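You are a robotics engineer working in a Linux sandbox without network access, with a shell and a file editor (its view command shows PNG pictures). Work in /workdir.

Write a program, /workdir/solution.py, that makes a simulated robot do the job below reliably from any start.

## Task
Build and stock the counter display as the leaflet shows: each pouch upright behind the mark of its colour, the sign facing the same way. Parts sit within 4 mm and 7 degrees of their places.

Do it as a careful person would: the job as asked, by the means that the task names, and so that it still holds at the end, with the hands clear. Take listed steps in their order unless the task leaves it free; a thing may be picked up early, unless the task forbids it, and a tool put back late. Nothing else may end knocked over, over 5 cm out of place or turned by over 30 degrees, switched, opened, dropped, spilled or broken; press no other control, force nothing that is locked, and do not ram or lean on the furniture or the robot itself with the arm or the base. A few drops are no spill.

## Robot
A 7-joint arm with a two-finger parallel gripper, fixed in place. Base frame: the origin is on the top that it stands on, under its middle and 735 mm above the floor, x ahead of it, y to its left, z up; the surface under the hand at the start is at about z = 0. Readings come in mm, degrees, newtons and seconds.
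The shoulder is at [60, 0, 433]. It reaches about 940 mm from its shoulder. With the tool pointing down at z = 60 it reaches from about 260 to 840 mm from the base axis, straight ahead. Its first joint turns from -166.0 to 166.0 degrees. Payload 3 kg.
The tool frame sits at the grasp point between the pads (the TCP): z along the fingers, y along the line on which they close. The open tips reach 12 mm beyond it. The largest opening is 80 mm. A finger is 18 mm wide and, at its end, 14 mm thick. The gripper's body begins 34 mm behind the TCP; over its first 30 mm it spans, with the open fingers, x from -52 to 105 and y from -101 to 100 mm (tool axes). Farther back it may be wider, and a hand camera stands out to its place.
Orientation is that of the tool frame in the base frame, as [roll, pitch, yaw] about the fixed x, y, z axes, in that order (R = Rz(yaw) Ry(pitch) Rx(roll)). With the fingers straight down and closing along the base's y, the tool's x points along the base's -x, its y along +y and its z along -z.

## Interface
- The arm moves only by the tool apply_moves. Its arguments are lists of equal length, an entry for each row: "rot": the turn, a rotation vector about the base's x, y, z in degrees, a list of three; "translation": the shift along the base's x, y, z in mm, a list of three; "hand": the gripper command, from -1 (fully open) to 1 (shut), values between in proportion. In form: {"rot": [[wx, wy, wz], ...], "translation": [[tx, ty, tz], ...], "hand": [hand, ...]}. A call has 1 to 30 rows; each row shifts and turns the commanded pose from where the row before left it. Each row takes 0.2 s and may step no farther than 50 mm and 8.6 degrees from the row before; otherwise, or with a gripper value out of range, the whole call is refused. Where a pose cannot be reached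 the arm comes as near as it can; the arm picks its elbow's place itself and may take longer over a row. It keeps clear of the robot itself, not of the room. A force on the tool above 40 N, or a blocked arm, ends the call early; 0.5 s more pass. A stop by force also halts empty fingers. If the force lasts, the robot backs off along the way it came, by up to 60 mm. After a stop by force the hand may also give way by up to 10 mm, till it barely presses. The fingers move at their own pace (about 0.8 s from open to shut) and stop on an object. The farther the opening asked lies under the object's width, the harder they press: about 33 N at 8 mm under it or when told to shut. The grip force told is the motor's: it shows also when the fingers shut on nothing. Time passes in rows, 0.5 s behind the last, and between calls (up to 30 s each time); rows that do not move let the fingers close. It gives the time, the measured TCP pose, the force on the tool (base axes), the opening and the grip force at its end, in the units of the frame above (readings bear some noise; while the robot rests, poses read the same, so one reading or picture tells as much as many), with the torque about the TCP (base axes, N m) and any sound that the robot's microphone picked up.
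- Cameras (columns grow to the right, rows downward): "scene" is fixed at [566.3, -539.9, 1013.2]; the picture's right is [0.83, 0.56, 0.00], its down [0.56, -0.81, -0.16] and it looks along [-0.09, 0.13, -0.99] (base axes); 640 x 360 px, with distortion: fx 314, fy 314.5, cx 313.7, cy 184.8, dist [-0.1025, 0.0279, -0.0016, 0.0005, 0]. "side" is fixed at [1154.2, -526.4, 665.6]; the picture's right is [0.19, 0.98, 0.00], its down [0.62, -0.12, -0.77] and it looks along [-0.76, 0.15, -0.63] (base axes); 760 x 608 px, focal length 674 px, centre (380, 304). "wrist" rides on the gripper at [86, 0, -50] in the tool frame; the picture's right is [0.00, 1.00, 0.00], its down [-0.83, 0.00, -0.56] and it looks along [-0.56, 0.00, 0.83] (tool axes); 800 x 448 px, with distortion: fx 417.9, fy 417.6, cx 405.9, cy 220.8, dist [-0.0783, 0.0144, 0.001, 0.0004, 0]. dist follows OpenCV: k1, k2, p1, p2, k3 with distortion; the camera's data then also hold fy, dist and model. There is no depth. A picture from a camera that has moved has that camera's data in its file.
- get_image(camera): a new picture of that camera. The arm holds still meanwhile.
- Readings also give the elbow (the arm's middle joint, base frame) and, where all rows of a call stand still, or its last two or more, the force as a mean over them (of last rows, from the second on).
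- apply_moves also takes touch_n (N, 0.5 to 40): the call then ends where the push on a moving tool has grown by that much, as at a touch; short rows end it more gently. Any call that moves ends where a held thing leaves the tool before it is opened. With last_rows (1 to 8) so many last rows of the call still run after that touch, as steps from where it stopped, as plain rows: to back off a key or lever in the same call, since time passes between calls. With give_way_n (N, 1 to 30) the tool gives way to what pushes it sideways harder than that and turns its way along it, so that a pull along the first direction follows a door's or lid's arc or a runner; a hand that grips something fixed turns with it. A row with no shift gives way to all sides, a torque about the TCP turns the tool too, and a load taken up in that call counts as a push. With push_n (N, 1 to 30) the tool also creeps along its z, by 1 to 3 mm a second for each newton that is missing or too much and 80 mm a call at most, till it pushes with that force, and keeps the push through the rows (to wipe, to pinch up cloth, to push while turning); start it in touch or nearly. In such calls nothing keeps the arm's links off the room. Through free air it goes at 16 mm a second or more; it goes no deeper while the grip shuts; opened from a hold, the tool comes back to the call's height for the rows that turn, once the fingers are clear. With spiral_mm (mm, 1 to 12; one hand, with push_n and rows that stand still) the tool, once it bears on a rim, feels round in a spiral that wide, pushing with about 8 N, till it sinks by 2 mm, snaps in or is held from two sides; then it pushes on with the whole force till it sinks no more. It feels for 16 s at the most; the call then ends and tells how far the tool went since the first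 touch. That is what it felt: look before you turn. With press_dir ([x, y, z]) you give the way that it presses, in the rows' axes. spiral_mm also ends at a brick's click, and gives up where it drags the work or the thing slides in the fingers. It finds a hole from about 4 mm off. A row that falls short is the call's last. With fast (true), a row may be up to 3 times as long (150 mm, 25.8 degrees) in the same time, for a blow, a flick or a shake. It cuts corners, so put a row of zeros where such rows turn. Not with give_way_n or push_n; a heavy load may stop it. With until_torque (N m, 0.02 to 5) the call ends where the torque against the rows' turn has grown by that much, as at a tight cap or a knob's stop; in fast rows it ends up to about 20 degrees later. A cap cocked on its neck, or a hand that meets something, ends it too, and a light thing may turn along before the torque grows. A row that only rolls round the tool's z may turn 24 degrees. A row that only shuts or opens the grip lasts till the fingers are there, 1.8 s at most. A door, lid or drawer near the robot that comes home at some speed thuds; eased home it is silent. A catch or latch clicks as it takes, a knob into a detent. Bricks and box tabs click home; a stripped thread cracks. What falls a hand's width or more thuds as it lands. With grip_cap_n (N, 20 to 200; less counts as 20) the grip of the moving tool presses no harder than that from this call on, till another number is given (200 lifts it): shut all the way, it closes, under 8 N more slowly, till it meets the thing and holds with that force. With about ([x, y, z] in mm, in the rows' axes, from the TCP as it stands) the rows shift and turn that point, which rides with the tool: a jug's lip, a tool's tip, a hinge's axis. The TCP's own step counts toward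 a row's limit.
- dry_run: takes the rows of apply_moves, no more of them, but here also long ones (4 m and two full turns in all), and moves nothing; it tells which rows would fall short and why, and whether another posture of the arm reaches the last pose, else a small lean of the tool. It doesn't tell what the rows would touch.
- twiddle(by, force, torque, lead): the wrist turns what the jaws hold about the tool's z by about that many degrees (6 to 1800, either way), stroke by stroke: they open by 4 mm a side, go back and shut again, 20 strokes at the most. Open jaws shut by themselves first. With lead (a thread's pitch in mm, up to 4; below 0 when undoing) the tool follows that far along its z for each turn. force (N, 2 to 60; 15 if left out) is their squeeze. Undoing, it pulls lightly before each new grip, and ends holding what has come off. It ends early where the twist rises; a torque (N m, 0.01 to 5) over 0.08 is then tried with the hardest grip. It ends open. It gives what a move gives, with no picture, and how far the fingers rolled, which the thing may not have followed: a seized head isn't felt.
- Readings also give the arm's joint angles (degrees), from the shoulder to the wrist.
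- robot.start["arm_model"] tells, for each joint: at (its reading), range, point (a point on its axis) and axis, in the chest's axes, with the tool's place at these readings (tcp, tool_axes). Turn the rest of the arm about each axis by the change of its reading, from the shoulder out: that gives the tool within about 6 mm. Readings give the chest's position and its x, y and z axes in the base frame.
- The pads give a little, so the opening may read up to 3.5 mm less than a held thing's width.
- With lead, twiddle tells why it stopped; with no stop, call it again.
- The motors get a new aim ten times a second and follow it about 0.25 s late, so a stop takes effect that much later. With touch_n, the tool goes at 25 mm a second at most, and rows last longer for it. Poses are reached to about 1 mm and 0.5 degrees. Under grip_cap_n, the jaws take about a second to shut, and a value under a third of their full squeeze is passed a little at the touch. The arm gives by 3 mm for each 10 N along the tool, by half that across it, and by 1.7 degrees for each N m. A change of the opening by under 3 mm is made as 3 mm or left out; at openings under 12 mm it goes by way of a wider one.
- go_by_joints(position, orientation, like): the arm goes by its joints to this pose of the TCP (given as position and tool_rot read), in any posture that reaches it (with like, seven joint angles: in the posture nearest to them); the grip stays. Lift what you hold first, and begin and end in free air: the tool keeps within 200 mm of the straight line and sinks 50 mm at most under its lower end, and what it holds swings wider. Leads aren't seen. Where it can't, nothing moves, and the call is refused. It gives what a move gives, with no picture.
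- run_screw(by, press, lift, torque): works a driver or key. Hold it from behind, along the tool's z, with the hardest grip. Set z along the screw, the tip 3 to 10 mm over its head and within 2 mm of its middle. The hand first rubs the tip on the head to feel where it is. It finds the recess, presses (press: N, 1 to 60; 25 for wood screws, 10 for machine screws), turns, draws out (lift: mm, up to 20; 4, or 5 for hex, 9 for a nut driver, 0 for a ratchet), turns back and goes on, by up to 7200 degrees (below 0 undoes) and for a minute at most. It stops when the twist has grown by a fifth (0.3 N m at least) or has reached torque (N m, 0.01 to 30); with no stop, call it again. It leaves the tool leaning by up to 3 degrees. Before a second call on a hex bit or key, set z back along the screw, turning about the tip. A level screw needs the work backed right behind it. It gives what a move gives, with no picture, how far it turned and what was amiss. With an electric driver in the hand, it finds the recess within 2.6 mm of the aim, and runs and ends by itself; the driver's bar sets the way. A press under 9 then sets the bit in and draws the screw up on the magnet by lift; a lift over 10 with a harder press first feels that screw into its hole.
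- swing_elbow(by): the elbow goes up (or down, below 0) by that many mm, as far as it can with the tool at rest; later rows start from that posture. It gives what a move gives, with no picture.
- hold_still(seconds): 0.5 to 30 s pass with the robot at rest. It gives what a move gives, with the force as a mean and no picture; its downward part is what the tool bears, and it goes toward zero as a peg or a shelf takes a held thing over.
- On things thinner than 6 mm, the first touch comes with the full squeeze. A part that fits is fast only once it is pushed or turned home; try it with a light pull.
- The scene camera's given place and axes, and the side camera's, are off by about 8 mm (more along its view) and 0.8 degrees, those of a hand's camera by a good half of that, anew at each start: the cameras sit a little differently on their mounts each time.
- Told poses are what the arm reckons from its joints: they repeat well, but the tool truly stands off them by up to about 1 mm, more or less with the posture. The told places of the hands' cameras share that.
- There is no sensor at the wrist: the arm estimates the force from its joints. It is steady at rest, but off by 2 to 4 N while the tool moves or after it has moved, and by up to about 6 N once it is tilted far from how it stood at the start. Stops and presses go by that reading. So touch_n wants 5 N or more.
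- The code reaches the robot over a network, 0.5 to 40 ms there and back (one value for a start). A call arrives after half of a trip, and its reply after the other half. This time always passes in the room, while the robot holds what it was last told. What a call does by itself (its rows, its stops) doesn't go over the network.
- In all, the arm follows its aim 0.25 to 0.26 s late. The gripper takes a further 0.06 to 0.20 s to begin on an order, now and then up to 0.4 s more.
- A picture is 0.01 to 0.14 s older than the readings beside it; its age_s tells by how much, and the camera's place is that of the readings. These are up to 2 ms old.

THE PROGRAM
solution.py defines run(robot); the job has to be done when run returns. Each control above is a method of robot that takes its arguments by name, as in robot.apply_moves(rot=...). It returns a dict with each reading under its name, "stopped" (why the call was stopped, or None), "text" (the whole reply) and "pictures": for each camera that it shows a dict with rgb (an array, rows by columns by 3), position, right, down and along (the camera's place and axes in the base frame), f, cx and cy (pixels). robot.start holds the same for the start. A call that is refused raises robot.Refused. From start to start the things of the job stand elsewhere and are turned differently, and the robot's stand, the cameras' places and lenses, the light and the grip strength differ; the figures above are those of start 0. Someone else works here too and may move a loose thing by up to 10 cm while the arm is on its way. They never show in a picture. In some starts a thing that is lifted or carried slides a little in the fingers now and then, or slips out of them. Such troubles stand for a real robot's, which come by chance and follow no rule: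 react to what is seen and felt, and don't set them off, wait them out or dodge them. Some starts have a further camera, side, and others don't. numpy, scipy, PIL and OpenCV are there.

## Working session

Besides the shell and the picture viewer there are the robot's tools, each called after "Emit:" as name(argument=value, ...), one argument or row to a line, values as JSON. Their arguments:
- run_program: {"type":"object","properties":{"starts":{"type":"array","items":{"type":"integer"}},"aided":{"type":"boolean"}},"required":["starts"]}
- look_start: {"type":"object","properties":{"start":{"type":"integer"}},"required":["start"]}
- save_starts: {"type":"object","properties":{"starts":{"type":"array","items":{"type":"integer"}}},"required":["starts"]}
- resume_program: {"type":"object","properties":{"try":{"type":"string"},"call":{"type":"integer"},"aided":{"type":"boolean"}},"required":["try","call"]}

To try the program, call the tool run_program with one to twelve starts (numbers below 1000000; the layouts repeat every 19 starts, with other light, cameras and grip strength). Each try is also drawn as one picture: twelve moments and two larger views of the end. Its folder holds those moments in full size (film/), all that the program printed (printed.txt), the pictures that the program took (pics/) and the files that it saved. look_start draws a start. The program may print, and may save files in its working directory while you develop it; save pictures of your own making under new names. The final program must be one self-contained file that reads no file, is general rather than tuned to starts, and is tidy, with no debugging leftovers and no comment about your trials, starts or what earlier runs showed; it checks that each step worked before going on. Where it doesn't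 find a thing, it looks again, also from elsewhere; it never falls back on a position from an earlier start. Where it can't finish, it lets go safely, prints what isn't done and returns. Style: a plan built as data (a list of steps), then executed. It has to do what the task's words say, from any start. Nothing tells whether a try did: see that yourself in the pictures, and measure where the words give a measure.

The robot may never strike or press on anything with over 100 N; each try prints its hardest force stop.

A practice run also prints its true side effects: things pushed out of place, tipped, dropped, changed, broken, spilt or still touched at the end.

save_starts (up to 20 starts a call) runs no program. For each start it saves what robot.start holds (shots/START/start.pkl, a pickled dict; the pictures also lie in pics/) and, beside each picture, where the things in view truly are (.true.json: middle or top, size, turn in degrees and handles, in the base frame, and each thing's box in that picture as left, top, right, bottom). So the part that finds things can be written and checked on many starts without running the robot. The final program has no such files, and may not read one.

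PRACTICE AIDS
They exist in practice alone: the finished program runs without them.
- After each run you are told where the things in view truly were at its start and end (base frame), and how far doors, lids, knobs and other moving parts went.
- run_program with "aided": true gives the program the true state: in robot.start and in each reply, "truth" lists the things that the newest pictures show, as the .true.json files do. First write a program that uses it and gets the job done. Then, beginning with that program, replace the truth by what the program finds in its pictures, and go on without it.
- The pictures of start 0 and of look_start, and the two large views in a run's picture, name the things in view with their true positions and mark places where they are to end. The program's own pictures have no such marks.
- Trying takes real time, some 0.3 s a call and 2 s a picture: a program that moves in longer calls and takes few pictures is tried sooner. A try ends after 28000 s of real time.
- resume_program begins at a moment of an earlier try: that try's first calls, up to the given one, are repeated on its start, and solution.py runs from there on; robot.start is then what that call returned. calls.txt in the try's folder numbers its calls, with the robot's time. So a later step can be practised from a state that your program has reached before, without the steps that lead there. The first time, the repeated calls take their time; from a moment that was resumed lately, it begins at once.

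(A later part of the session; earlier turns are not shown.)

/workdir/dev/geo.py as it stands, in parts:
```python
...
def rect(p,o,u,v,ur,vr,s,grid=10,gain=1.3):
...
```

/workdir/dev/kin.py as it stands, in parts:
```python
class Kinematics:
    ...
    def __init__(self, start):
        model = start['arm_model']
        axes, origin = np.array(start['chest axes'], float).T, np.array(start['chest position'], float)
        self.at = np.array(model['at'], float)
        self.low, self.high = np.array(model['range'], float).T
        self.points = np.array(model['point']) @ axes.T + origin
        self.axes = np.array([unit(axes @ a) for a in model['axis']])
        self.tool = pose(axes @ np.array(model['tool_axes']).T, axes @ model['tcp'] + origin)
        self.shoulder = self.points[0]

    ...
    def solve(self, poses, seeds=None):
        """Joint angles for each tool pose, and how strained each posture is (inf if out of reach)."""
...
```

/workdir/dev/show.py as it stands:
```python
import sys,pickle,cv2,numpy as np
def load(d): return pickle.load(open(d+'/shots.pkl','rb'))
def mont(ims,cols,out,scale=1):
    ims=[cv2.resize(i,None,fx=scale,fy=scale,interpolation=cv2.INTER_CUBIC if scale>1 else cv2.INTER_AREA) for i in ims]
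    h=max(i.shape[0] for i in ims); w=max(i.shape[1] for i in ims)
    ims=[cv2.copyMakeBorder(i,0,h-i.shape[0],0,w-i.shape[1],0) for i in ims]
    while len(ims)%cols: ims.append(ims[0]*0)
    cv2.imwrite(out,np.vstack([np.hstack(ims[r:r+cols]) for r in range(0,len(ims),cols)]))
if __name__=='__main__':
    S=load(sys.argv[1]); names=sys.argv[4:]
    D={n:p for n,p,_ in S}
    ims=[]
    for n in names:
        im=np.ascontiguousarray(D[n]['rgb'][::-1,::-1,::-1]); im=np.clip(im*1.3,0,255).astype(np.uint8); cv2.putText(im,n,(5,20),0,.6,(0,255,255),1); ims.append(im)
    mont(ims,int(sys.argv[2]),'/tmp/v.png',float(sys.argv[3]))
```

View /tmp/v.png

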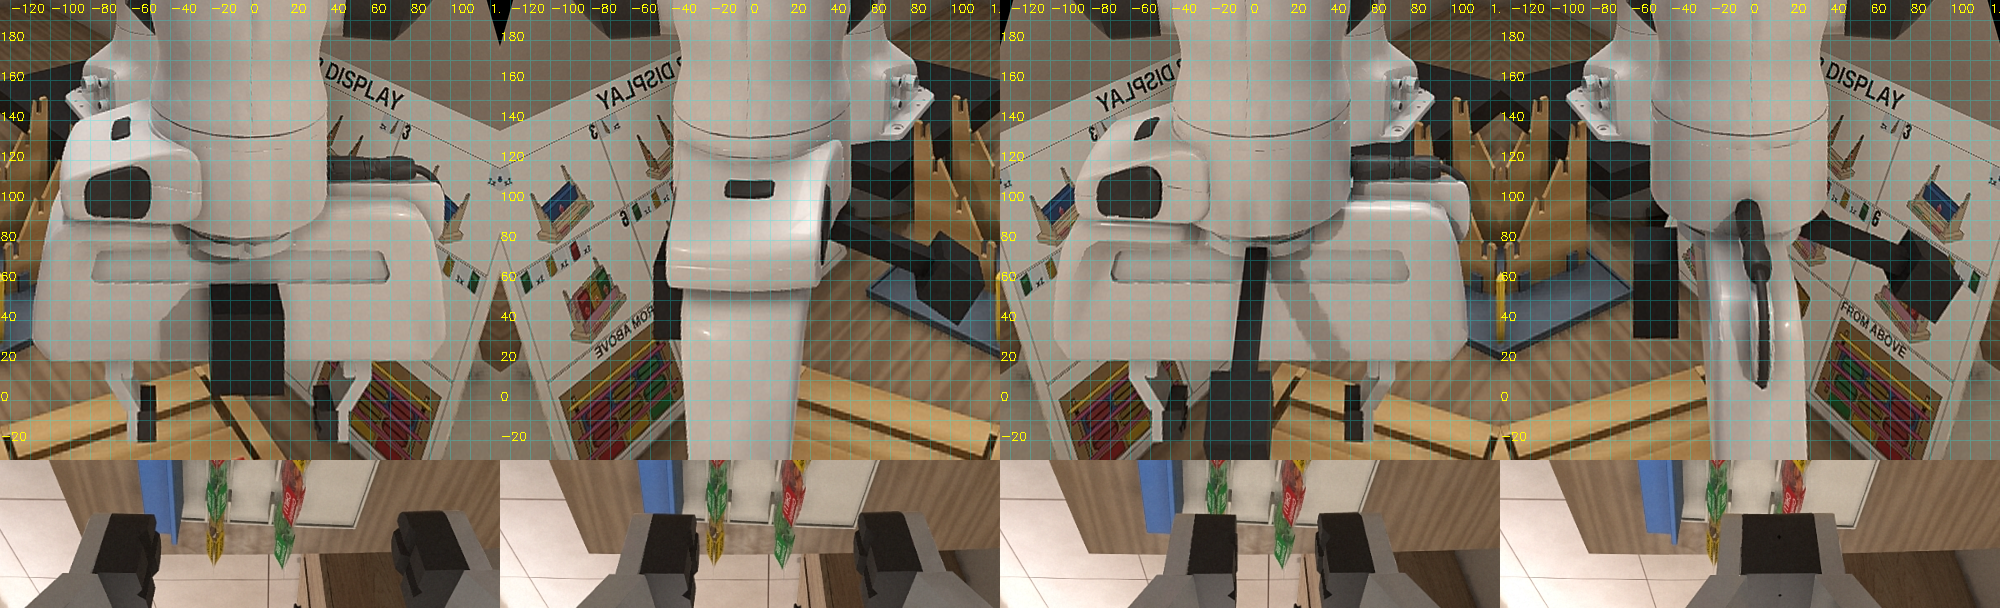

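```bash
mkdir -p /workdir/src; cd /workdir; cat > src/10_geometry.py <<'E'


# ---------------------------------------------------------------- geometry

def unit(vector):
    return np.asarray(vector, float) / np.linalg.norm(vector)


def wrap(angle):
    return (angle + 180) % 360 - 180


def pose(turn, place):
    result = np.eye(4)
    result[:3, :3], result[:3, 3] = turn, place
    return result


def shift(x=0.0, y=0.0, z=0.0):
    return pose(np.eye(3), (x, y, z))


def spin(x=0.0, y=0.0, z=0.0):
    """A turn by a rotation vector in degrees."""
    return pose(Rotation.from_rotvec((x, y, z), degrees=True).as_matrix(), 0)


def nudge(change):
    return shift(*change[:3]) @ spin(*change[3:])


def difference(origin, other):
    """The shift and the turn that lead from one pose to another, in the first one's axes."""
    step = inv(origin) @ other
    return np.r_[step[:3, 3], Rotation.from_matrix(step[:3, :3]).as_rotvec(degrees=True)]


def apply(transform, points):
    return np.asarray(points, float) @ transform[:3, :3].T + transform[:3, 3]


def yaw_of(transform):
    return np.degrees(np.arctan2(transform[1, 0], transform[0, 0]))


def hand_turn(heading, pitch=0.0):
    """Fingers down and the hand camera looking toward heading; pitch swings the fingertips that way."""
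    return spin(z=heading) @ spin(y=180 - pitch)


def box(x, y, z):
    return np.array(list(product(x, y, z)), float)


def outline(corners):
    return [(corner, corners[(i + 1) % len(corners)]) for i, corner in enumerate(corners)]


class Shape:
    """Convex solids (for hiding and clearance) and the edges that show in pictures."""

    def __init__(self, solids, edges=()):
        hulls = [ConvexHull(corners) for corners in solids]
        faces = [np.unique(hull.equations.round(6), axis=0) for hull in hulls]
        self.faces = np.array([np.resize(face, (max(map(len, faces)), 4)) for face in faces])
        self.corners = np.vstack(solids)
        self.middle = (self.corners.min(0) + self.corners.max(0)) / 2
        self.radius = np.linalg.norm(self.corners - self.middle, axis=1).max()
        skin = []
        for hull in hulls:
            for a, b, c in hull.points[hull.simplices]:
                count = int(max(np.linalg.norm(b - a), np.linalg.norm(c - a)) / 3) + 1
                u, v = np.array([(i, j) for i in range(count + 1) for j in range(count + 1 - i)]).T / count
                skin.append(a + np.outer(u, b - a) + np.outer(v, c - a))
        skin = np.vstack([self.corners] + skin)
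        self.skin = skin[np.unique((skin / 5).round(), axis=0, return_index=True)[1]]
        samples = []
        for number, (a, b) in enumerate(np.array(edges, float)):
            length = np.linalg.norm(b - a)
            count = max(2, int(length / 3.5))
            for share in (np.arange(count) + 1) / (count + 1):
                samples.append((*(a + share * (b - a)), *(b - a) / length, number))
        samples = np.array(samples).reshape(-1, 7)
        self.points, self.tangents, self.edge_numbers = samples[:, :3], samples[:, 3:6], samples[:, 6]

    def distance(self, points):
        """A lower bound of each point's distance from the shape, below 0 inside."""
        return (points @ self.faces[..., :3].transpose(0, 2, 1) + self.faces[:, None, :, 3]).max(2).min(0)

    def hides(self, points, eye, grown):
        near = points @ self.faces[..., :3].transpose(0, 2, 1) + self.faces[:, None, :, 3] - grown
        far = (self.faces[..., :3] @ eye + self.faces[..., 3] - grown)[:, None]
        with np.errstate(divide='ignore', invalid='ignore'):
            crossing = near / (near - far)
        enters = np.where(near > 0, np.where(far > 0, 2, crossing), 0).max(2)
        leaves = np.where((far > 0) & (near <= 0), crossing, 1).min(2)
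        return (enters < leaves).any(0)


def extrusion(profile, thickness, axis):
    """An upright profile, drawn out along x (axis 0) or y (axis 1)."""
    def corner(u, z, side):
        return (side * thickness / 2, u, z) if axis == 0 else (u, side * thickness / 2, z)

    sides = outline(profile)
    cuts = sorted({u for u, _ in profile})
    solids = []
    for left, right in zip(cuts, cuts[1:]):
        spans = [sorted(side) for side in sides if min(side)[0] <= left and max(side)[0] >= right]
        solids.append([corner(u, np.interp(u, *zip(*span)), side)
                       for span in spans for u in (left, right) for side in (-1, 1)])
    edges = [(corner(*a, side), corner(*b, side)) for a, b in sides for side in (-1, 1) if math.dist(a, b) > 3]
    edges += [(corner(*a, -1), corner(*a, 1)) for a in profile]
    return Shape(solids, edges)


def side_shape():
    return extrusion([(-53, 0), (-53, 52.5), (-50, 55.5), (-45, 55.5), (-43.4, 53.9), (-43.4, 37.5),
                      (-36.6, 37.5), (-36.6, 53.9), (-35, 55.5), (-13, 95.5), (-11.4, 93.9), (-11.4, 77.5),
                      (-4.6, 77.5), (-4.6, 93.9), (-3, 95.5), (19, 131), (20.6, 129.4), (20.6, 113),
                      (27.4, 113), (27.4, 129.4), (29, 131), (35, 168), (36.6, 166.4), (36.6, 150),
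                      (43.4, 150), (43.4, 166.4), (45, 168), (50, 168), (53, 165), (53, 0)], 6, 0)


def board_shape(height):
    """A rail or the sign: a board with two notches in its lower edge."""
    half = [(SIDE_X - 5, 0), (SIDE_X - 3.4, 1.6), (SIDE_X - 3.4, 18), (SIDE_X + 3.4, 18), (SIDE_X + 3.4, 1.6),
            (SIDE_X + 5, 0), (110, 0), (110, height - 3), (107, height)]
    return extrusion(half + [(-x, z) for x, z in half[::-1]], 6, 1)


def step_shape():
    return extrusion([(-19, 0), (-19, 48), (13, 48), (13, 62), (19, 62), (19, 0)], 181, 0)


def pouch_shape():
    """The film is clear, so only the two labels give edges."""
    body = box((-27.5, 27.5), (-10.5, 10.5), (0, 56))
    roof = np.vstack([box((-27.5, 27.5), (-8, 8), (56,)), box((-27.5, 27.5), (-0.4, 0.4), (80,))])
    fin = box((-27.5, 27.5), (-0.4, 0.4), (80, 92))
    labels = [[(-23, s * 1.3, 81), (23, s * 1.3, 81), (23, s * 9, 61.5), (-23, s * 9, 61.5)] for s in (-1, 1)]
    return Shape([body, roof, fin], [edge for label in labels for edge in outline(label)])


def base_shape():
    inner, outer, end, front, back, top = SIDE_X - 3.4, SIDE_X + 3.4, 53.5, -11.9, 27.9, 24
    solids = [box((-inner, inner), (-66, front), (0, top)), box((-inner, inner), (back, 66), (0, top)),
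              box((-inner, inner), (front - 1, back + 1), (0, 16))]
    edges = outline([(-118, -66, top), (118, -66, top), (118, 66, top), (-118, 66, top)])
    edges += [((-inner, y, z), (inner, y, z)) for y in (front, back) for z in (16, top)]
    for s in (-1, 1):
        solids += [box((s * outer, s * 118), (-66, 66), (0, top))]
        solids += [box((s * (inner - 1), s * (outer + 1)), (y * end, y * 66), (0, top)) for y in (-1, 1)]
        slot = [(inner, front), (inner, -end), (outer, -end), (outer, end), (inner, end), (inner, back)]
        edges += outline([(s * x, y, top) for x, y in slot])[:-1]
    for x in MARK_X:
        edges += outline([(x - 26, -63.6, 24.6), (x + 26, -63.6, 24.6), (x + 26, -46.6, 24.6), (x - 26, -46.6, 24.6)])
    return Shape(solids, edges)


@lru_cache(maxsize=None)
def finger_shape(opening):
    solids = []
    for s in (-1, 1):
        y = s * opening / 2
        solids += [box((-9, 9), (y, y + s * 14), (-8, 12)),
                   np.vstack([box((-9, 9), (y, y + s * 15), (-6,)), box((-11, 11), (y, y + s * 27), (-24, -34))])]
    return Shape(solids)


def palm_shape():
    """The hand without its fingers: body, counter block, wrist, camera and the camera's stalk."""
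    camera = apply(shift(86, 0, -50) @ spin(y=-34), box((-17, 17), (-17, 17), (-32, 0)))
    stalk = np.vstack([box((22,), (-7, 7), (-103, -87)), box((92,), (-7, 7), (-81, -65))])
    return Shape([box((-24, 24), (-101, 100), (-110, -34)), box((-52, -22), (-20, 20), (-95, -34)),
                  box((-50, 50), (-101, 50), (-260, -100)), camera, stalk])
E
cat > src/00_head.py <<'E'
"""Builds and stocks the counter display.  Lengths are in mm, angles in degrees, forces in N."""
import math
from dataclasses import dataclass, field
from functools import lru_cache
from itertools import product

import cv2
import numpy as np
from numpy.linalg import inv
from scipy.spatial import ConvexHull, cKDTree
from scipy.spatial.transform import Rotation

SIDE_X = 95.2
MARK_X = (-59.1, 0.0, 59.1)
JOINT_MARGIN = 12
E
cat > src/20_vision.py <<'E'


# ---------------------------------------------------------------- pictures and edge fitting

class View:
    """One picture with its camera.  eye is the camera's pose: x right, y down, z along the view."""

    def __init__(self, picture):
        self.rgb = np.asarray(picture['rgb'])
        self.smooth = cv2.GaussianBlur(self.rgb.astype(np.float32), (0, 0), 0.6)
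        axes = Rotation.from_matrix(np.array([picture[key] for key in ('right', 'down', 'along')]).T).as_matrix()
        self.told = pose(axes, picture['position'])
        self.eye = self.told
        self.focal = np.array([picture['f'], picture.get('fy', picture['f'])])
        self.centre = np.array([picture['cx'], picture['cy']])
        self.lens = picture.get('dist', [0] * 5)
        self.size = np.array(self.rgb.shape[1::-1])
        self.tool = None
        self.opening = None

    def project(self, points, eye=None):
        """Pixels of the points; those behind or far beside the camera land outside the picture."""
        local = apply(inv(self.eye if eye is None else eye), points)
        depth = np.maximum(local[..., 2], 1e-3)
        x, y = np.clip(local[..., 0] / depth, -1.6, 1.6), np.clip(local[..., 1] / depth, -1.6, 1.6)
        k1, k2, p1, p2, k3 = self.lens
        r2 = x * x + y * y
        gain = 1 + r2 * (k1 + r2 * (k2 + r2 * k3))
        bent = np.stack([x * gain + 2 * p1 * x * y + p2 * (r2 + 2 * x * x),
                         y * gain + 2 * p2 * x * y + p1 * (r2 + 2 * y * y)], -1)
        return bent * self.focal + self.centre

    def contains(self, pixels, margin=5):
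        return ((pixels > margin) & (pixels < self.size - 1 - margin)).all(-1)

    def open_to(self, points, shape=None, others=()):
        """Which points are in the picture and hidden neither by the fingers nor by other things."""
        seen = self.contains(self.project(points))
        blockers = [(other.shape, other.pose, 0.8) for other in others]
        if shape is not None:
            blockers.append((*shape, -0.1))
        if self.tool is not None:
            blockers.append((finger_shape(round(self.opening)), self.tool, 2.0))
        for blocker, place, grown in blockers:
            back = inv(place)
            local, eye = apply(back, points), apply(back, self.eye[:3, 3])
            ray = local - eye
            share = np.clip(ray @ (blocker.middle - eye) / (ray * ray).sum(1), 0, 1)
            close = seen & (np.linalg.norm(eye + share[:, None] * ray - blocker.middle, axis=1) < blocker.radius + 3)
            if close.any():
                seen[close] = ~blocker.hides(local[close], eye, grown)
        return seen


class Probes:
    """Short scans across the edges that a thing should show in a view."""

    def __init__(self, view, shape, place, chosen, reach):
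        self.view, self.reach = view, reach
        self.local = shape.points[chosen]
        points = apply(place, self.local)
        self.pixels = view.project(points)
        along = view.project(points + shape.tangents[chosen] @ place[:3, :3].T) - self.pixels
        along /= np.linalg.norm(along, axis=1, keepdims=True) + 1e-9
        self.normals = along[:, ::-1] * (-1, 1)
        self.weights = self.uncrowded(shape.edge_numbers[chosen])
        steps = np.arange(-reach - 1, reach + 1.1, 0.5)
        line = self.pixels[:, None] + steps[:, None] * self.normals[:, None]
        scan = sum(cv2.remap(view.smooth, (line + k * along[:, None]).astype(np.float32), None, cv2.INTER_CUBIC,
                             borderMode=cv2.BORDER_REPLICATE) for k in (-1.5, 0, 1.5)) / 3
        scan = np.sqrt(np.maximum(scan, 0) + 8)
        slope = np.linalg.norm(scan[:, 2:] - scan[:, :-2], axis=2)
        before, self.slope, after = slope[:, :-2], slope[:, 1:-1], slope[:, 2:]
        floor = max(0.1, 2.2 * np.percentile(slope, 30))
        self.peaks = (self.slope > before) & (self.slope >= after) & (self.slope > floor)
        self.strength = np.where(self.peaks, self.slope / (self.slope + 3 * floor), 0)
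        self.offsets = steps[2:-2] + 0.25 * (before - after) / np.minimum(before - 2 * self.slope + after, -1e-6)

    def uncrowded(self, edge_numbers):
        """Less weight where a parallel edge lies so close that the two blur into one."""
        weights = np.ones(len(self.pixels))
        a, b = cKDTree(self.pixels).query_pairs(9, output_type='ndarray').T
        across = np.abs(((self.pixels[a] - self.pixels[b]) * self.normals[a]).sum(1))
        parallel = np.abs((self.normals[a] * self.normals[b]).sum(1)) > 0.95
        crowded = (edge_numbers[a] != edge_numbers[b]) & parallel & (across < 3.2)
        weights[a[crowded]] = weights[b[crowded]] = 0.15
        return weights

    def slopes(self, transforms):
        """How far each edge moves across itself under each of these changed poses (thing, eye)."""
        moved = [self.view.project(apply(place, self.local), eye) for place, eye in transforms]
        return ((np.array(moved) - self.pixels) * self.normals).sum(2).T

    def votes(self, offsets, blur):
        """The support for each column of trial offsets."""
        width = np.arange(-int(4 * blur) - 1, int(4 * blur) + 2)
        table = np.zeros_like(self.strength)
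        padded = np.pad(self.strength, ((0, 0), (len(width) // 2,) * 2))
        for start, k in enumerate(width):
            np.maximum(table, padded[:, start:start + table.shape[1]] * np.exp(-(k / 2 / blur) ** 2 / 2), out=table)
        table[:, [0, -1]] = 0
        index = np.clip(np.rint(2 * (offsets + self.reach)), 0, table.shape[1] - 1).astype(int)
        return self.weights @ np.take_along_axis(table, index, 1)

    def nearest(self, blur):
        """The offset of the likeliest edge in each scan, and its weight (0 where there is none)."""
        score = np.where(self.peaks, np.sqrt(self.slope) * np.exp(-(self.offsets / blur) ** 2 / 2), 0)
        rows, best = np.arange(len(score)), score.argmax(1)
        return self.offsets[rows, best], self.strength[rows, best] * self.weights

    def found(self):
        return (self.peaks & (np.abs(self.offsets) < 0.9)).any(1)


@dataclass
class Fit:
    pose: np.ndarray
    support: float = 0.0    # the share of the expected edges that are there
    count: float = 0.0      # how many edge points were expected
    spread: np.ndarray = field(default_factory=lambda: np.full(6, np.inf))

    def good(self, support=0.6, count=25):
        return self.support >= support and self.count >= count


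def probe(views, shape, place, others, reach, shown=None):
    """Probes for each view, and which edge points they stand for."""
    if shown is None:
        shown = [view.open_to(apply(place, shape.points), (shape, place), others) for view in views]
    return [Probes(view, shape, place, chosen, reach) for view, chosen in zip(views, shown) if chosen.sum() > 3], shown


def fit_edges(views, shape, place, doubt, others=(), pivot=None):
    """Moves a shape from a guessed pose till its edges lie on those in the views.

    doubt holds the guess's standard deviations: shifts along and turns about the axes of pivot,
    a pose in the shape's frame.
    """
    doubt = np.maximum(np.array(doubt, float), 1e-4)
    pivot = shift(*shape.middle) if pivot is None else pivot
    change, width = np.zeros(6), 1.0
    random = np.random.default_rng(0)

    def placed(step):
        return place @ pivot @ nudge(step) @ inv(pivot)

    def linear(probes):
        return probes.slopes([(placed(change + 0.01 * axis), None) for axis in np.eye(6)]) / 0.01

    for _ in range(4):
        scans, _ = probe(views, shape, placed(change), others, 1)
        if not scans:
            return Fit(place)
        slopes = [linear(scan) for scan in scans]
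        sway = np.percentile(np.linalg.norm(np.vstack(slopes) * doubt * width, axis=1), 70)
        if sway < 1:
            break
        scans, _ = probe(views, shape, placed(change), others, int(min(3 * sway + 3, 70)))
        trials, scale = random.normal(size=(1500, 6)) * doubt * width, width
        for _ in range(3):
            trials[0] = 0 if scale == width else trials[0]
            score = sum(scan.votes(slope @ trials.T, max(0.7, sway * scale / width / 5))
                        for scan, slope in zip(scans, slopes))
            score = score / (score.max() + 1e-9) - 0.004 * (((change + trials) / doubt) ** 2).sum(1)
            leaders = trials[np.argsort(-score)[:20]]
            scale *= 0.4
            trials = np.vstack([leaders, np.repeat(leaders, 30, 0) + random.normal(size=(600, 6)) * doubt * scale])
        change, width = change + leaders[0], width * 0.3
    shown = None
    for blur in (2.5, 2.0, 1.5, 1.2, 1.0, 1.0):
        scans, shown = probe(views, shape, placed(change), others, 5, shown)
        if not scans:
            return Fit(place)
        slopes = np.vstack([linear(scan) for scan in scans])
        offsets, weights = np.hstack([scan.nearest(blur) for scan in scans])
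        step = np.zeros(6)
        for _ in range(4):
            trust = weights / (1 + ((offsets - slopes @ step) / (0.4 * blur)) ** 2) ** 2 / EDGE_NOISE ** 2
            normal = slopes.T * trust @ slopes + np.diag(doubt ** -2)
            step = np.linalg.solve(normal, slopes.T @ (trust * offsets) - change / doubt ** 2)
        change += step
    count = sum(scan.weights.sum() for scan in scans)
    support = sum(scan.weights @ scan.found() for scan in scans) / count
    return Fit(placed(change), support, count, np.sqrt(np.diag(inv(normal))))


def calibrate(views, shape, place, mount):
    """Fits the hand camera's offset on its mount and a level shape's pose to views from all round.

    Returns the offset, the pose, and the worst view's share of edges that are where they should be.
    """
    doubt = np.r_[6, 6, 12, 1, 1, 1, 20, 20, 0.7, 0.1, 0.1, 5, np.tile([0.3, 0.3, 0.3, 0.03, 0.03, 0.03], len(views))]
    sightings = []
    for view in views:
        view.eye = view.told @ mount
        own = fit_edges([view], shape, place, (6, 6, 6, 0.8, 0.8, 1.5))
        own = fit_edges([view], shape, own.pose, (1, 1, 2, 0.5, 0.5, 0.3))
        scans, _ = probe([view], shape, own.pose, (), 5)
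        if not scans or not own.good():
            return mount, place, 0.0
        offsets, weights = scans[0].nearest(1.0)
        sightings.append((scans[0], offsets, weights / (1 + (offsets / 0.4) ** 2) ** 2))
    level = shift(*place[:2, 3]) @ spin(z=yaw_of(place))

    def misfits(values):
        return [scan.slopes([(level @ nudge(values[6:12]), scan.view.told @ nudge(values[:6]) @ nudge(wobble))])[:, 0]
                - offsets for (scan, offsets, _), wobble in zip(sightings, values[12:].reshape(-1, 6))]

    def cost(values):
        edges = [misfit * np.sqrt(weights) / EDGE_NOISE for misfit, (_, _, weights) in zip(misfits(values), sightings)]
        return np.hstack(edges + [values / doubt])

    values = least_squares(cost, np.zeros(len(doubt)), x_scale=doubt, max_nfev=12).x
    wobble = np.abs(values[12:] / doubt[12:]).max()
    shares = [np.average(np.abs(misfit) < 1, weights=weights) for misfit, (_, _, weights) in zip(misfits(values), sightings)]
    return nudge(values[:6]), level @ nudge(values[6:12]), min(shares) if wobble < 6 else 0.0
E
sed -i 's/^from scipy.spatial import ConvexHull, cKDTree/from scipy.optimize import least_squares\nfrom scipy.spatial import ConvexHull, cKDTree/' src/00_head.py; echo "EDGE_NOISE = 0.5" >> src/00_head.py
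cat > dev/lib.py <<'E'
import glob,sys,pickle,time,json,types
_src=''.join(open(f).read() for f in sorted(glob.glob('/workdir/src/*.py')))
open('/tmp/_sol.py','w').write(_src)
exec(compile(_src,'/tmp/_sol.py','exec'))
np.set_printoptions(precision=2,suppress=True,linewidth=170)
from show import mont, load
def draw(view,items,im=None,s=2,others=()):
    if im is None: im=cv2.resize(np.ascontiguousarray(view.rgb[...,::-1]),None,fx=s,fy=s,interpolation=cv2.INTER_CUBIC)
    for shape,place in items:
        sc,_=probe([view],shape,place,others,5)
        if not sc: continue
        for p,f,w in zip(sc[0].pixels,sc[0].found(),sc[0].weights):
            cv2.circle(im,tuple(np.round(((p+.5)*s-.5)*16).astype(int)),20,((0,255,0) if w==1 else (255,255,0)) if f else (0,0,255),-1,cv2.LINE_AA,4)
    return im
def mkview(p,o,mount=None):
    v=View(p)
    if o.get('position') is not None:
        v.tool=pose(Rotation.from_euler('xyz',o['tool_rot'],degrees=True).as_matrix(),o['position']); v.opening=o['opening']
    if mount is not None: v.eye=v.told@mount
    return v
NS=types.SimpleNamespace
E
cat > /tmp/c.py <<'E'
import sys; sys.path.insert(0,'/workdir/dev')
from lib import *
t=time.time(); B=base_shape(); SI=side_shape(); RA=board_shape(36); SG=board_shape(68); ST=step_shape(); PO=pouch_shape(); print('shapes',time.time()-t,[(len(s.points),len(s.skin),s.faces.shape) for s in (B,SI,RA,ST,PO)])
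V={n:mkview(p,o) for n,p,o in load('runs/004_start14')}
t=time.time(); m,pl,q=calibrate([V[n] for n in V if n.startswith('base')],B,shift(497,-325)@spin(z=99),np.eye(4)); print(difference(np.eye(4),m),difference(np.eye(4),pl),q,time.time()-t)
for v in V.values(): v.eye=v.told@m
T=[NS(shape=s,pose=shift(x,y,6)@spin(z=a)) for s,x,y,a in [(SI,146,-253,0),(SI,236,-252,0),(ST,734,-444,2),(RA,197,-466,0),(RA,197,-426,0),(RA,197,-386,0),(SG,197,-346,0),(PO,652,-384,2),(PO,732,-381,2),(PO,812,-379,2),(PO,649,-304,2),(PO,729,-301,2),(PO,809,-299,2)]]
for th in T:
    vs=[v for n,v in V.items() if n[0] in ('p' if th.pose[0,3]>500 else 'str')]
    for v in vs[:4]:
        t=time.time(); f=fit_edges([v],th.shape,th.pose@shift(2,-2),(3,3,.3,.1,.1,1.5),[o for o in T if o is not th]); print('   ',difference(th.pose,f.pose),round(f.support,2),round(f.count),f.spread,round(time.time()-t,2))
    f=fit_edges(vs,th.shape,th.pose,(3,3,.5,.1,.1,1.5),[o for o in T if o is not th]); print(difference(th.pose,f.pose),round(f.support,2),round(f.count)); th.pose=f.pose
pickle.dump((m,[t.pose for t in T]),open('/tmp/t14.pkl','wb'))
ims=[]
for n in ['p4','s2']:
    im=None
    for th in T: im=draw(V[n],[(th.shape,th.pose)],im,others=[o for o in T if o is not th])
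    ims.append(im)
mont(ims,1,'/tmp/v.png')
E
python3 /tmp/c.py
```

```text
shapes 0.4945545196533203 [(628, 3927, (9, 6, 4)), (408, 1399, (19, 6, 4)), (352, 842, (11, 6, 4)), (416, 1921, (2, 6, 4)), (72, 612, (3, 6, 4))]
[-1.05  5.63  3.83  0.13 -0.05 -0.43] [ 493.58 -318.85   -0.04    0.06    0.06   97.75] 0.9998036120539685 3.5515317916870117
    [-0.3   2.02  0.31 -0.05 -0.01  0.27] 0.9 102 [0.38 0.1  0.22 0.08 0.1  0.38] 0.1
    [-0.3   2.01  0.26 -0.04 -0.01  0.29] 0.87 97 [0.4  0.09 0.23 0.08 0.1  0.42] 0.1
    [ 0.18  2.1   0.07 -0.01  0.   -0.22] 0.77 53 [0.86 0.09 0.22 0.08 0.1  1.2 ] 0.09
    [ 0.25  2.24  0.07 -0.06  0.06  0.04] 0.91 191 [0.21 0.16 0.19 0.07 0.07 0.12] 0.1
[0.37 2.17 0.62 0.04 0.01 0.22] 0.88 699
    [ 0.22  1.3   0.37 -0.02 -0.02  0.18] 0.89 229 [0.19 0.06 0.17 0.05 0.08 0.15] 0.1
    [ 0.15  1.33  0.48  0.   -0.01  0.16] 0.91 230 [0.18 0.06 0.16 0.05 0.08 0.14] 0.1
    [ 0.74  1.37  0.52 -0.01  0.02 -0.1 ] 0.83 144 [0.15 0.06 0.1  0.05 0.09 0.21] 0.09
    [ 0.68  1.24  0.07 -0.03  0.    0.13] 0.9 197 [0.12 0.16 0.2  0.08 0.06 0.07] 0.09
[0.55 1.36 0.72 0.07 0.04 0.11] 0.86 1062
    [ 0.41  1.53 -0.34  0.05  0.02 -0.1 ] 0.8 286 [0.16 0.08 0.25 0.07 0.08 0.05] 0.08
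    [ 0.43  1.71 -0.29 -0.   -0.   -0.1 ] 0.8 180 [0.16 0.05 0.15 0.08 0.06 0.03] 0.08
    [ 1.07  2.12 -0.64  0.05 -0.02 -0.1 ] 0.99 160 [0.16 0.05 0.14 0.07 0.06 0.03] 0.09
    [ 0.29  1.8  -0.68 -0.07 -0.   -0.02] 0.91 308 [0.1  0.03 0.11 0.05 0.08 0.03] 0.09
[ 0.07  1.71 -0.17  0.11  0.03 -0.01] 0.75 1353
    [-0.08  1.17 -0.07 -0.09  0.03  0.18] 0.93 243 [0.2  0.21 0.26 0.09 0.08 0.07] 0.09
    [-0.08  1.13 -0.11 -0.1   0.02  0.17] 0.93 243 [0.2  0.22 0.25 0.09 0.08 0.07] 0.09
    [ 0.62  1.5  -0.01 -0.01  0.01  0.11] 0.99 83 [1.06 0.57 0.28 0.1  0.1  0.26] 0.04
    [-0.03  1.31  0.02 -0.09  0.01  0.07] 0.92 232 [0.12 0.08 0.28 0.08 0.09 0.04] 0.09
[0.39 1.85 0.76 0.03 0.02 0.24] 0.8 1430
    [-0.28  1.32 -0.05 -0.06 -0.    0.16] 0.94 231 [0.2  0.17 0.26 0.09 0.08 0.06] 0.09
    [-0.23  1.32 -0.02 -0.06  0.    0.15] 0.94 231 [0.2  0.18 0.27 0.09 0.09 0.06] 0.09
    [ 0.63  1.64  0.02 -0.01  0.01  0.07] 0.99 114 [1.03 0.45 0.28 0.1  0.1  0.17] 0.07
    [0.18 1.56 0.02 0.02 0.   0.08] 0.96 208 [0.15 0.05 0.29 0.08 0.1  0.03] 0.09
[-0.14  1.56  0.45 -0.11  0.06  0.1 ] 0.77 1513
    [-0.37  1.57 -0.01 -0.06  0.    0.19] 0.96 234 [0.21 0.13 0.27 0.09 0.09 0.05] 0.1
    [-0.34  1.56  0.   -0.05  0.    0.17] 0.96 231 [0.21 0.14 0.27 0.09 0.09 0.05] 0.1
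    [ 0.01  0.65 -0.01 -0.    0.01  0.61] 0.82 61 [0.28 0.59 0.27 0.09 0.09 0.33] 0.09
    [ 0.2   1.69 -0.01  0.   -0.    0.04] 0.94 106 [0.17 0.06 0.29 0.09 0.1  0.04] 0.09
[-0.02  1.66  0.35 -0.07  0.07  0.13] 0.78 1324
    [-0.42  1.74  0.09  0.01  0.01  0.18] 0.93 254 [0.24 0.1  0.28 0.07 0.09 0.04] 0.1
    [-0.49  1.72  0.12  0.03  0.01  0.16] 0.93 254 [0.23 0.1  0.27 0.07 0.09 0.04] 0.11
    [-0.09  1.83  0.22  0.01  0.02  0.13] 0.84 251 [0.25 0.14 0.15 0.07 0.05 0.05] 0.11
    [-0.03  1.89  0.03  0.05 -0.01  0.03] 0.92 247 [0.1  0.07 0.26 0.06 0.08 0.03] 0.1
[-0.31  1.84  0.24  0.05  0.06  0.11] 0.81 1571
    [-0.19  2.51 -0.01 -0.01 -0.    0.13] 0.68 59 [0.31 0.13 0.3  0.1  0.1  0.42] 0.04
    [ 0.08  2.95 -0.01 -0.01  0.01 -0.18] 0.66 41 [0.37 0.17 0.27 0.1  0.1  0.26] 0.04
    [ 0.23  2.95  0.04 -0.01 -0.   -0.31] 0.69 40 [0.52 0.16 0.27 0.1  0.1  0.27] 0.04
    [-0.74  2.7   0.    0.   -0.    0.3 ] 0.72 36 [0.15 0.24 0.29 0.1  0.1  0.52] 0.04
[ 0.31  2.96 -0.01 -0.02  0.   -0.28] 0.59 284
    [-1.26  1.05 -0.02 -0.   -0.   -0.44] 0.61 59 [0.84 0.14 0.3  0.1  0.1  0.5 ] 0.04
    [-0.14  2.37  0.   -0.01 -0.   -0.1 ] 0.69 40 [0.78 0.19 0.28 0.1  0.1  0.43] 0.04
    [-0.29  2.54 -0.   -0.01 -0.   -0.39] 0.72 39 [0.98 0.18 0.28 0.1  0.1  0.4 ] 0.04
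    [-0.56  2.23 -0.01  0.   -0.   -0.03] 0.72 36 [0.22 0.25 0.29 0.1  0.1  0.45] 0.04
[-1.07  1.74  1.11 -0.    0.   -0.17] 0.61 282
    [ 0.16  2.32 -0.02 -0.   -0.    0.58] 0.69 47 [1.26 0.18 0.3  0.1  0.1  0.71] 0.04
    [ 1.54  3.21  0.   -0.   -0.    0.12] 0.7 30 [1.32 0.23 0.29 0.1  0.1  0.56] 0.04
    [ 1.11  3.27 -0.01 -0.   -0.    0.05] 0.65 37 [1.59 0.2  0.28 0.1  0.1  0.6 ] 0.04
    [ 1.14  4.72 -0.01  0.    0.    0.19] 0.72 36 [0.34 0.24 0.29 0.1  0.1  0.44] 0.04
[-1.12  2.73  1.45  0.    0.   -0.31] 0.54 225
    [ 1.35  2.8   0.03 -0.   -0.   -0.3 ] 0.86 47 [0.37 0.15 0.3  0.1  0.1  0.5 ] 0.04
    [ 0.97  5.51  0.03 -0.    0.   -0.25] 0.83 23 [0.47 0.37 0.27 0.1  0.1  0.61] 0.03
    [ 1.94  5.51  0.02 -0.    0.01 -0.06] 0.83 36 [0.45 0.4  0.26 0.1  0.1  0.46] 0.04
    [ 0.45  4.53  0.06 -0.   -0.   -0.08] 0.83 36 [0.21 0.4  0.29 0.1  0.1  0.67] 0.04
[ 0.76  4.49  0.48 -0.01  0.01  0.72] 0.52 258
    [-0.23  2.22 -0.   -0.01 -0.    0.64] 0.71 45 [0.63 0.17 0.3  0.1  0.1  0.56] 0.04
    [ 2.57  4.61  0.12 -0.01  0.   -0.24] 0.88 17 [0.71 0.52 0.28 0.1  0.1  1.09] 0.03
    [ 2.33  4.02  0.14 -0.01  0.01 -0.62] 0.81 37 [0.84 0.41 0.28 0.1  0.1  0.73] 0.04
    [-0.05  3.43  0.06 -0.   -0.    0.3 ] 0.75 36 [0.18 0.39 0.29 0.1  0.1  0.94] 0.03
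[-0.6   2.02  1.56 -0.02 -0.01 -0.54] 0.67 264
    [ 0.07  3.3  -0.01 -0.01  0.   -0.18] 0.79 42 [0.86 0.18 0.3  0.1  0.1  0.56] 0.04
    [ 2. -2.  0.  0.  0.  0.] 0.0 0 [inf inf inf inf inf inf] 0.0
    [ 1.73  4.15  0.11 -0.01  0.   -0.01] 0.78 40 [1.13 0.42 0.27 0.1  0.1  0.65] 0.04
    [ 2. -2.  0.  0.  0.  0.] 0.0 0 [inf inf inf inf inf inf] 0.0
[-1.65  2.89  1.02 -0.01 -0.   -0.02] 0.62 172
```

```bash
cd /workdir; cat > dev/refine.py <<'E'
from lib import *
def refine(edgefn,p0,sig,shape,inst,nuis=(1,1,.5,.1,.1,.5),iters=5,groups=None):
    """inst: list of (view,pose,others)"""
    p=np.array(p0,float); poses=[i[1] for i in inst]
    E0=np.array(edgefn(p),float); ei=[];sh=[]
    for k,(a,b) in enumerate(E0):
        n=max(2,int(np.linalg.norm(b-a)/2.5)); ei+=[k]*n; sh+=list((np.arange(n)+1)/(n+1))
    ei=np.array(ei); sh=np.array(sh)[:,None]
    def pts(p): E=np.array(edgefn(p),float); return E[ei,0]+sh*(E[ei,1]-E[ei,0])
    S=types.SimpleNamespace(**shape.__dict__); S.hides=shape.hides
    d=E0[ei,1]-E0[ei,0]; S.tangents=d/np.linalg.norm(d,axis=1)[:,None]; S.edge_numbers=ei
    S.points=pts(p); shown=[v.open_to(apply(pl,S.points),(shape,pl),o) for v,pl,o in inst]
    groups=groups or list(range(len(inst))); G=max(groups)+1
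    x=np.zeros((G,6)); n=len(p)
    for it in range(iters*2):
        blur=max(.9,2.5-it*.3); S.points=pts(p); dP=[(pts(p+.01*e)-S.points) for e in np.eye(n)]
        H=np.diag(np.r_[np.array(sig,float)**-2,np.tile(np.array(nuis,float)**-2,G)]); g=-H@np.r_[p-p0,x.ravel()]; sup=[]
        for (v,pl,o),ch,k in zip(inst,shown,groups):
            if ch.sum()<5: continue
            P=pl@nudge(x[k]); s=Probes(v,S,P,ch,5); off,w=s.nearest(blur); w=w/(1+(off/(.5*blur))**2)**2/.25
            J=np.zeros((ch.sum(),len(H)))
            J[:,:n]=np.array([((v.project(apply(P,(S.points+q)[ch]))-s.pixels)*s.normals).sum(1)/.01 for q in dP]).T
            J[:,n+6*k:n+6*k+6]=s.slopes([(pl@nudge(x[k]+.01*e),None) for e in np.eye(6)])/.01
            H+=J.T*w@J; g+=J.T@(w*off); sup.append(s.weights@s.found()/s.weights.sum())
        dx=np.linalg.solve(H,g); p+=dx[:n]; x+=dx[n:].reshape(-1,6)
    print('support',np.mean(sup),'mean nuis',x.mean(0))
    return p,np.sqrt(np.diag(inv(H)))[:n]
E
cat > /tmp/d.py <<'E'
import sys; sys.path.insert(0,'/workdir/dev')
from refine import *
m,P=pickle.load(open('/tmp/t14.pkl','rb'))
SI=side_shape(); RA=board_shape(36); SG=board_shape(68); ST=step_shape(); PO=pouch_shape()
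T=[NS(shape=s,pose=shift(*p[:2,3],6)@spin(z=yaw_of(p))) for s,p in zip([SI,SI,ST,RA,RA,RA,SG]+[PO]*6,P)]
V={n:mkview(p,o,m) for n,p,o in load('runs/004_start14')}
def inst(ids,c): return [(v,T[i].pose,[o for o in T if o is not T[i]]) for i in ids for n,v in V.items() if n[0] in c]
def lab(p): return [e for s in (-1,1) for e in outline([(-p[0],s*p[1],p[2]),(p[0],s*p[1],p[2]),(p[3],s*p[4],p[5]),(-p[3],s*p[4],p[5])])]
for ids in ([7],[8],[9],[10],[11],[12],range(7,13)):
    I=inst(ids,'p'); print(*refine(lab,[23,1.3,81,23,9,61.5],[2]*6,PO,I,nuis=(2,2,.2,.05,.05,1),groups=[k//7 for k in range(len(I))]))
def ext(pr,t,axis):
    c=(lambda u,z,s:(s*t/2,u,z)) if axis==0 else (lambda u,z,s:(u,s*t/2,z))
    return [(c(*a,s),c(*b,s)) for a,b in outline(pr) for s in(-1,1)]+[(c(*a,-1),c(*a,1)) for a in pr]
print(*refine(lambda p:ext([(-p[0],0),(-p[0],p[1]),(p[2],p[1]),(p[2],p[3]),(p[0],p[3]),(p[0],0)],p[4],0),[19,48,13,62,181],[1]*5,ST,inst([2],'p')))
def brd(p,h):
    half=[(p[0]-p[1]-p[2],0),(p[0]-p[1],p[2]),(p[0]-p[1],p[3]),(p[0]+p[1],p[3]),(p[0]+p[1],p[2]),(p[0]+p[1]+p[2],0),(p[4],0),(p[4],p[6]-p[5]),(p[4]-p[5],p[6])]
    return ext(half+[(-x,z) for x,z in half[::-1]],p[7],1)
print(*refine(lambda p:brd(p,36),[95.2,3.4,1.6,18,110,3,36,6],[1]*8,RA,inst([3,4,5],'str')))
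print(*refine(lambda p:brd(p,36),[95.2,3.4,1.6,18,110,3,68,6],[1]*8,SG,inst([6],'str')))
pr=np.array([(-53, 0), (-53, 52.5), (-50, 55.5), (-45, 55.5), (-43.4, 53.9), (-43.4, 37.5),(-36.6, 37.5), (-36.6, 53.9), (-35, 55.5), (-13, 95.5), (-11.4, 93.9), (-11.4, 77.5),(-4.6, 77.5), (-4.6, 93.9), (-3, 95.5), (19, 131), (20.6, 129.4), (20.6, 113),(27.4, 113), (27.4, 129.4), (29, 131), (35, 168), (36.6, 166.4), (36.6, 150),(43.4, 150), (43.4, 166.4), (45, 168), (50, 168), (53, 165), (53, 0)])
p,s=refine(lambda p:ext(p[:-1].reshape(-1,2).tolist(),p[-1],0),np.r_[pr.ravel(),6],[.7]*61,SI,inst([0,1],'str'))
print(np.c_[pr,p[:-1].reshape(-1,2)-pr,s[:-1].reshape(-1,2)],p[-1])
E
python3 /tmp/d.py
```

```text
support 0.6294912545718717 mean nuis [-0.44  0.04  0.   -0.    0.    0.02]
[22.45  1.38 81.1  22.47  9.2  61.71] [0.1  0.08 0.22 0.1  0.07 0.24]
support 0.6585047475985727 mean nuis [ 0.22 -0.03  0.01 -0.    0.    0.08]
[23.11  0.7  81.11 23.16  8.9  62.65] [0.16 0.1  0.24 0.19 0.09 0.24]
support 0.7399636160809151 mean nuis [ 0.05 -0.3   0.02  0.   -0.   -0.31]
[22.69  0.58 81.06 22.65  8.86 63.46] [0.31 0.17 0.26 0.28 0.11 0.26]
support 0.6890449187198061 mean nuis [-0.47  0.08  0.02 -0.    0.   -0.23]
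[22.43  1.96 81.75 22.7   9.57 62.74] [0.12 0.1  0.21 0.12 0.1  0.22]
support 0.6573832152493558 mean nuis [ 0.4   0.2   0.02 -0.    0.    0.31]
[22.92  1.1  81.34 22.73  8.79 62.76] [0.15 0.1  0.22 0.14 0.08 0.22]
support 0.6554721710548878 mean nuis [ 0.16 -0.06  0.02 -0.    0.    0.11]
[23.23  1.04 82.21 22.06  9.15 62.65] [0.35 0.14 0.25 0.38 0.1  0.24]
support 0.6298014895169574 mean nuis [ 0.17 -0.05  0.   -0.   -0.   -0.03]
[22.56  1.08 81.38 22.64  9.11 62.64] [0.06 0.05 0.1  0.06 0.04 0.1 ]
support 0.9161835780123335 mean nuis [-0.06 -0.08  0.01  0.01 -0.01 -0.03]
[ 18.79  47.87  13.19  61.51 180.45] [0.02 0.1  0.03 0.12 0.23]
support 0.9657095560739272 mean nuis [-0.17 -0.03  0.24 -0.01  0.    0.02]
[ 95.42   4.16   1.96  17.91 110.09   2.8   35.51   6.3 ] [0.07 0.03 0.11 0.1  0.07 0.06 0.04 0.02]
support 0.9342618712208584 mean nuis [-0.02  0.18  0.07  0.04  0.01  0.03]
[ 95.43   4.03   2.13  17.88 110.01   2.85  67.84   6.2 ] [0.11 0.07 0.21 0.22 0.11 0.12 0.1  0.03]
support 0.9143190835988287 mean nuis [-0.09  0.03  0.12 -0.    0.02  0.03]
[[-53.     0.     0.06   0.11   0.15   0.24]
 [-53.    52.5    0.05  -0.82   0.15   0.24]
 [-50.    55.5   -0.22   0.46   0.18   0.21]
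 [-45.    55.5   -0.53   0.43   0.17   0.21]
 [-43.4   53.9   -0.3   -0.2    0.18   0.29]
 [-43.4   37.5   -0.06   0.04   0.19   0.31]
 [-36.6   37.5    0.07   0.29   0.17   0.29]
 [-36.6   53.9   -0.1   -0.02   0.17   0.25]
 [-35.    55.5    0.09  -0.1    0.29   0.48]
 [-13.    95.5   -0.45   0.73   0.18   0.23]
 [-11.4   93.9    0.09  -0.13   0.2    0.39]
 [-11.4   77.5   -0.41   0.34   0.25   0.34]
 [ -4.6   77.5   -0.1    0.55   0.19   0.33]
 [ -4.6   93.9   -0.14   0.26   0.18   0.26]
 [ -3.    95.5    0.06  -0.13   0.32   0.48]
 [ 19.   131.    -0.21   0.26   0.15   0.15]
 [ 20.6  129.4   -0.01  -0.17   0.2    0.31]
 [ 20.6  113.     0.    -0.28   0.21   0.29]
 [ 27.4  113.     0.12   0.44   0.17   0.19]
 [ 27.4  129.4    0.    -0.11   0.16   0.16]
 [ 29.   131.     0.62   0.3    0.15   0.16]
 [ 35.   168.    -0.05  -0.07   0.18   0.44]
 [ 36.6  166.4    0.     0.06   0.23   0.58]
 [ 36.6  150.     0.2    0.12   0.24   0.33]
 [ 43.4  150.     0.35   0.49   0.18   0.22]
 [ 43.4  166.4    0.2    0.05   0.19   0.26]
 [ 45.   168.     0.6    0.34   0.24   0.25]
 [ 50.   168.     0.04   0.28   0.52   0.29]
 [ 53.   165.     0.2    0.1    0.15   0.59]
 [ 53.     0.     0.09   0.09   0.17   0.29]] 5.990593110867517
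```

```bash
cd /workdir; sed -i "/^print(np.c_\[pr/s/.*/print(p[-1])/; s/^for ids in .*/for ids in (range(7,13),):/" /tmp/d.py
for g in "scan / 20" "(np.maximum(scan,0)\/255)**2*12"; do cp src/20_vision.py /tmp/bak.py; python3 - "$g" <<'E'
import sys
s=open('src/20_vision.py').read().replace("np.sqrt(np.maximum(scan, 0) + 8)",sys.argv[1].replace('\\',''))
open('src/20_vision.py','w').write(s)
E
echo "== $g"; python3 /tmp/d.py; cp /tmp/bak.py src/20_vision.py; done
```

```text
== scan / 20
support 0.6290071856509263 mean nuis [ 0.15 -0.08  0.   -0.   -0.   -0.03]
[22.67  1.08 81.46 22.72  9.09 62.68] [0.06 0.04 0.1  0.06 0.04 0.1 ]
support 0.9212478415918796 mean nuis [-0.08 -0.03 -0.03 -0.   -0.   -0.04]
[ 18.74  47.95  13.33  61.74 180.49] [0.02 0.11 0.03 0.12 0.22]
support 0.9654829982649558 mean nuis [-0.15  0.05  0.17  0.01  0.    0.02]
[ 95.4    4.18   1.93  18.08 110.17   2.88  35.78   6.09] [0.07 0.03 0.11 0.09 0.07 0.06 0.04 0.02]
support 0.9314812208819105 mean nuis [-0.09  0.17  0.07  0.02  0.01  0.02]
[ 95.47   4.12   1.96  18.01 110.17   2.94  67.96   6.06] [0.11 0.07 0.22 0.21 0.11 0.1  0.1  0.02]
support 0.9203416520134313 mean nuis [-0.09  0.04  0.12 -0.    0.02  0.03]
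5.9162378406724985
== (np.maximum(scan,0)\/255)**2*12
support 0.5991704377539394 mean nuis [ 0.35 -0.15  0.   -0.    0.    0.13]
[22.72  1.   81.53 22.83  8.93 62.61] [0.06 0.05 0.1  0.07 0.04 0.1 ]
support 0.9349361819300219 mean nuis [-0.14  0.04 -0.07 -0.01  0.   -0.04]
[ 18.63  48.16  13.36  62.1  180.55] [0.03 0.11 0.03 0.12 0.23]
support 0.9276050621340551 mean nuis [-0.07  0.18  0.05  0.03  0.    0.02]
[ 95.37   4.13   1.96  18.41 110.28   3.    36.27   5.71] [0.07 0.04 0.16 0.1  0.07 0.05 0.05 0.02]
support 0.9008106138144614 mean nuis [-0.16  0.14  0.06 -0.03  0.01  0.01]
[ 95.43   4.24   1.76  18.18 110.4    2.99  68.12   5.79] [0.12 0.08 0.31 0.24 0.11 0.08 0.1  0.02]
support 0.9032650965122456 mean nuis [-0.09  0.05  0.14 -0.    0.02  0.04]
5.764809455631142
```

```bash
cd /workdir; python3 - <<'E'
s=open('src/20_vision.py').read()
s=s.replace("""        scan = np.sqrt(np.maximum(scan, 0) + 8)
""","""        scan /= 2 * np.sqrt(scan.mean((1, 2), keepdims=True).clip(0) + 20)
""")
open('src/20_vision.py','w').write(s)
s=open('src/10_geometry.py').read()
a=s.index("def side_shape"); b=s.index("def base_shape")
s=s[:a]+'''def side_shape():
    def notch(y, top):
        return [(y - 5.5, top), (y - 3.45, top - 2), (y - 3.45, top - 18),
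                (y + 3.45, top - 18), (y + 3.45, top - 2), (y + 5.5, top)]

    notches = notch(-40, 56) + notch(-8, 96) + notch(24, 131.2) + notch(40, 168)
    return extrusion([(-53, 0), (-53, 52.5), (-50, 56)] + notches + [(50, 168), (53, 165), (53, 0)], 6, 0)


def board_shape(height):
    """A rail or the sign: a board with two notches in its lower edge."""
    half = [(89.3, 0), (91.3, 2), (91.3, 18), (99.5, 18), (99.5, 2), (101.5, 0),
            (110, 0), (110, height - 3), (107, height)]
    return extrusion(half + [(-x, z) for x, z in half[::-1]], 6, 1)


def step_shape():
    return extrusion([(-18.8, 0), (-18.8, 48), (13.2, 48), (13.2, 61.8), (18.8, 61.8), (18.8, 0)], 180.6, 0)


def pouch_shape():
    """The film is clear, so only the two labels give edges."""
    body = box((-27.5, 27.5), (-10.5, 10.5), (0, 56))
    roof = np.vstack([box((-27.5, 27.5), (-10.5, 10.5), (56,)), box((-27.5, 27.5), (-0.4, 0.4), (80,))])
    fin = box((-27.5, 27.5), (-0.4, 0.4), (80, 92))
    labels = [[(-22.7, s * 1.1, 81.4), (22.7, s * 1.1, 81.4), (22.7, s * 9.1, 62.7), (-22.7, s * 9.1, 62.7)]
              for s in (-1, 1)]
    return Shape([body, roof, fin], [edge for label in labels for edge in outline(label)])


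'''+s[b:]
open('src/10_geometry.py','w').write(s)
E
cat > /tmp/e.py <<'E'
import sys; sys.path.insert(0,'/workdir/dev')
from lib import *
import geo
ims=[]
for s in (2,7,11,15):
    st=pickle.load(open(f'shots/{s}/start.pkl','rb'))
    ims.append(geo.rect(st['pictures']['scene'],[0,0,100],[1,0,0],[0,1,0],(-240,260),(-250,250),1,grid=50,gain=2))
mont(ims,4,'/tmp/v.png')
E
python3 /tmp/e.py
```

```text
(no output)
```

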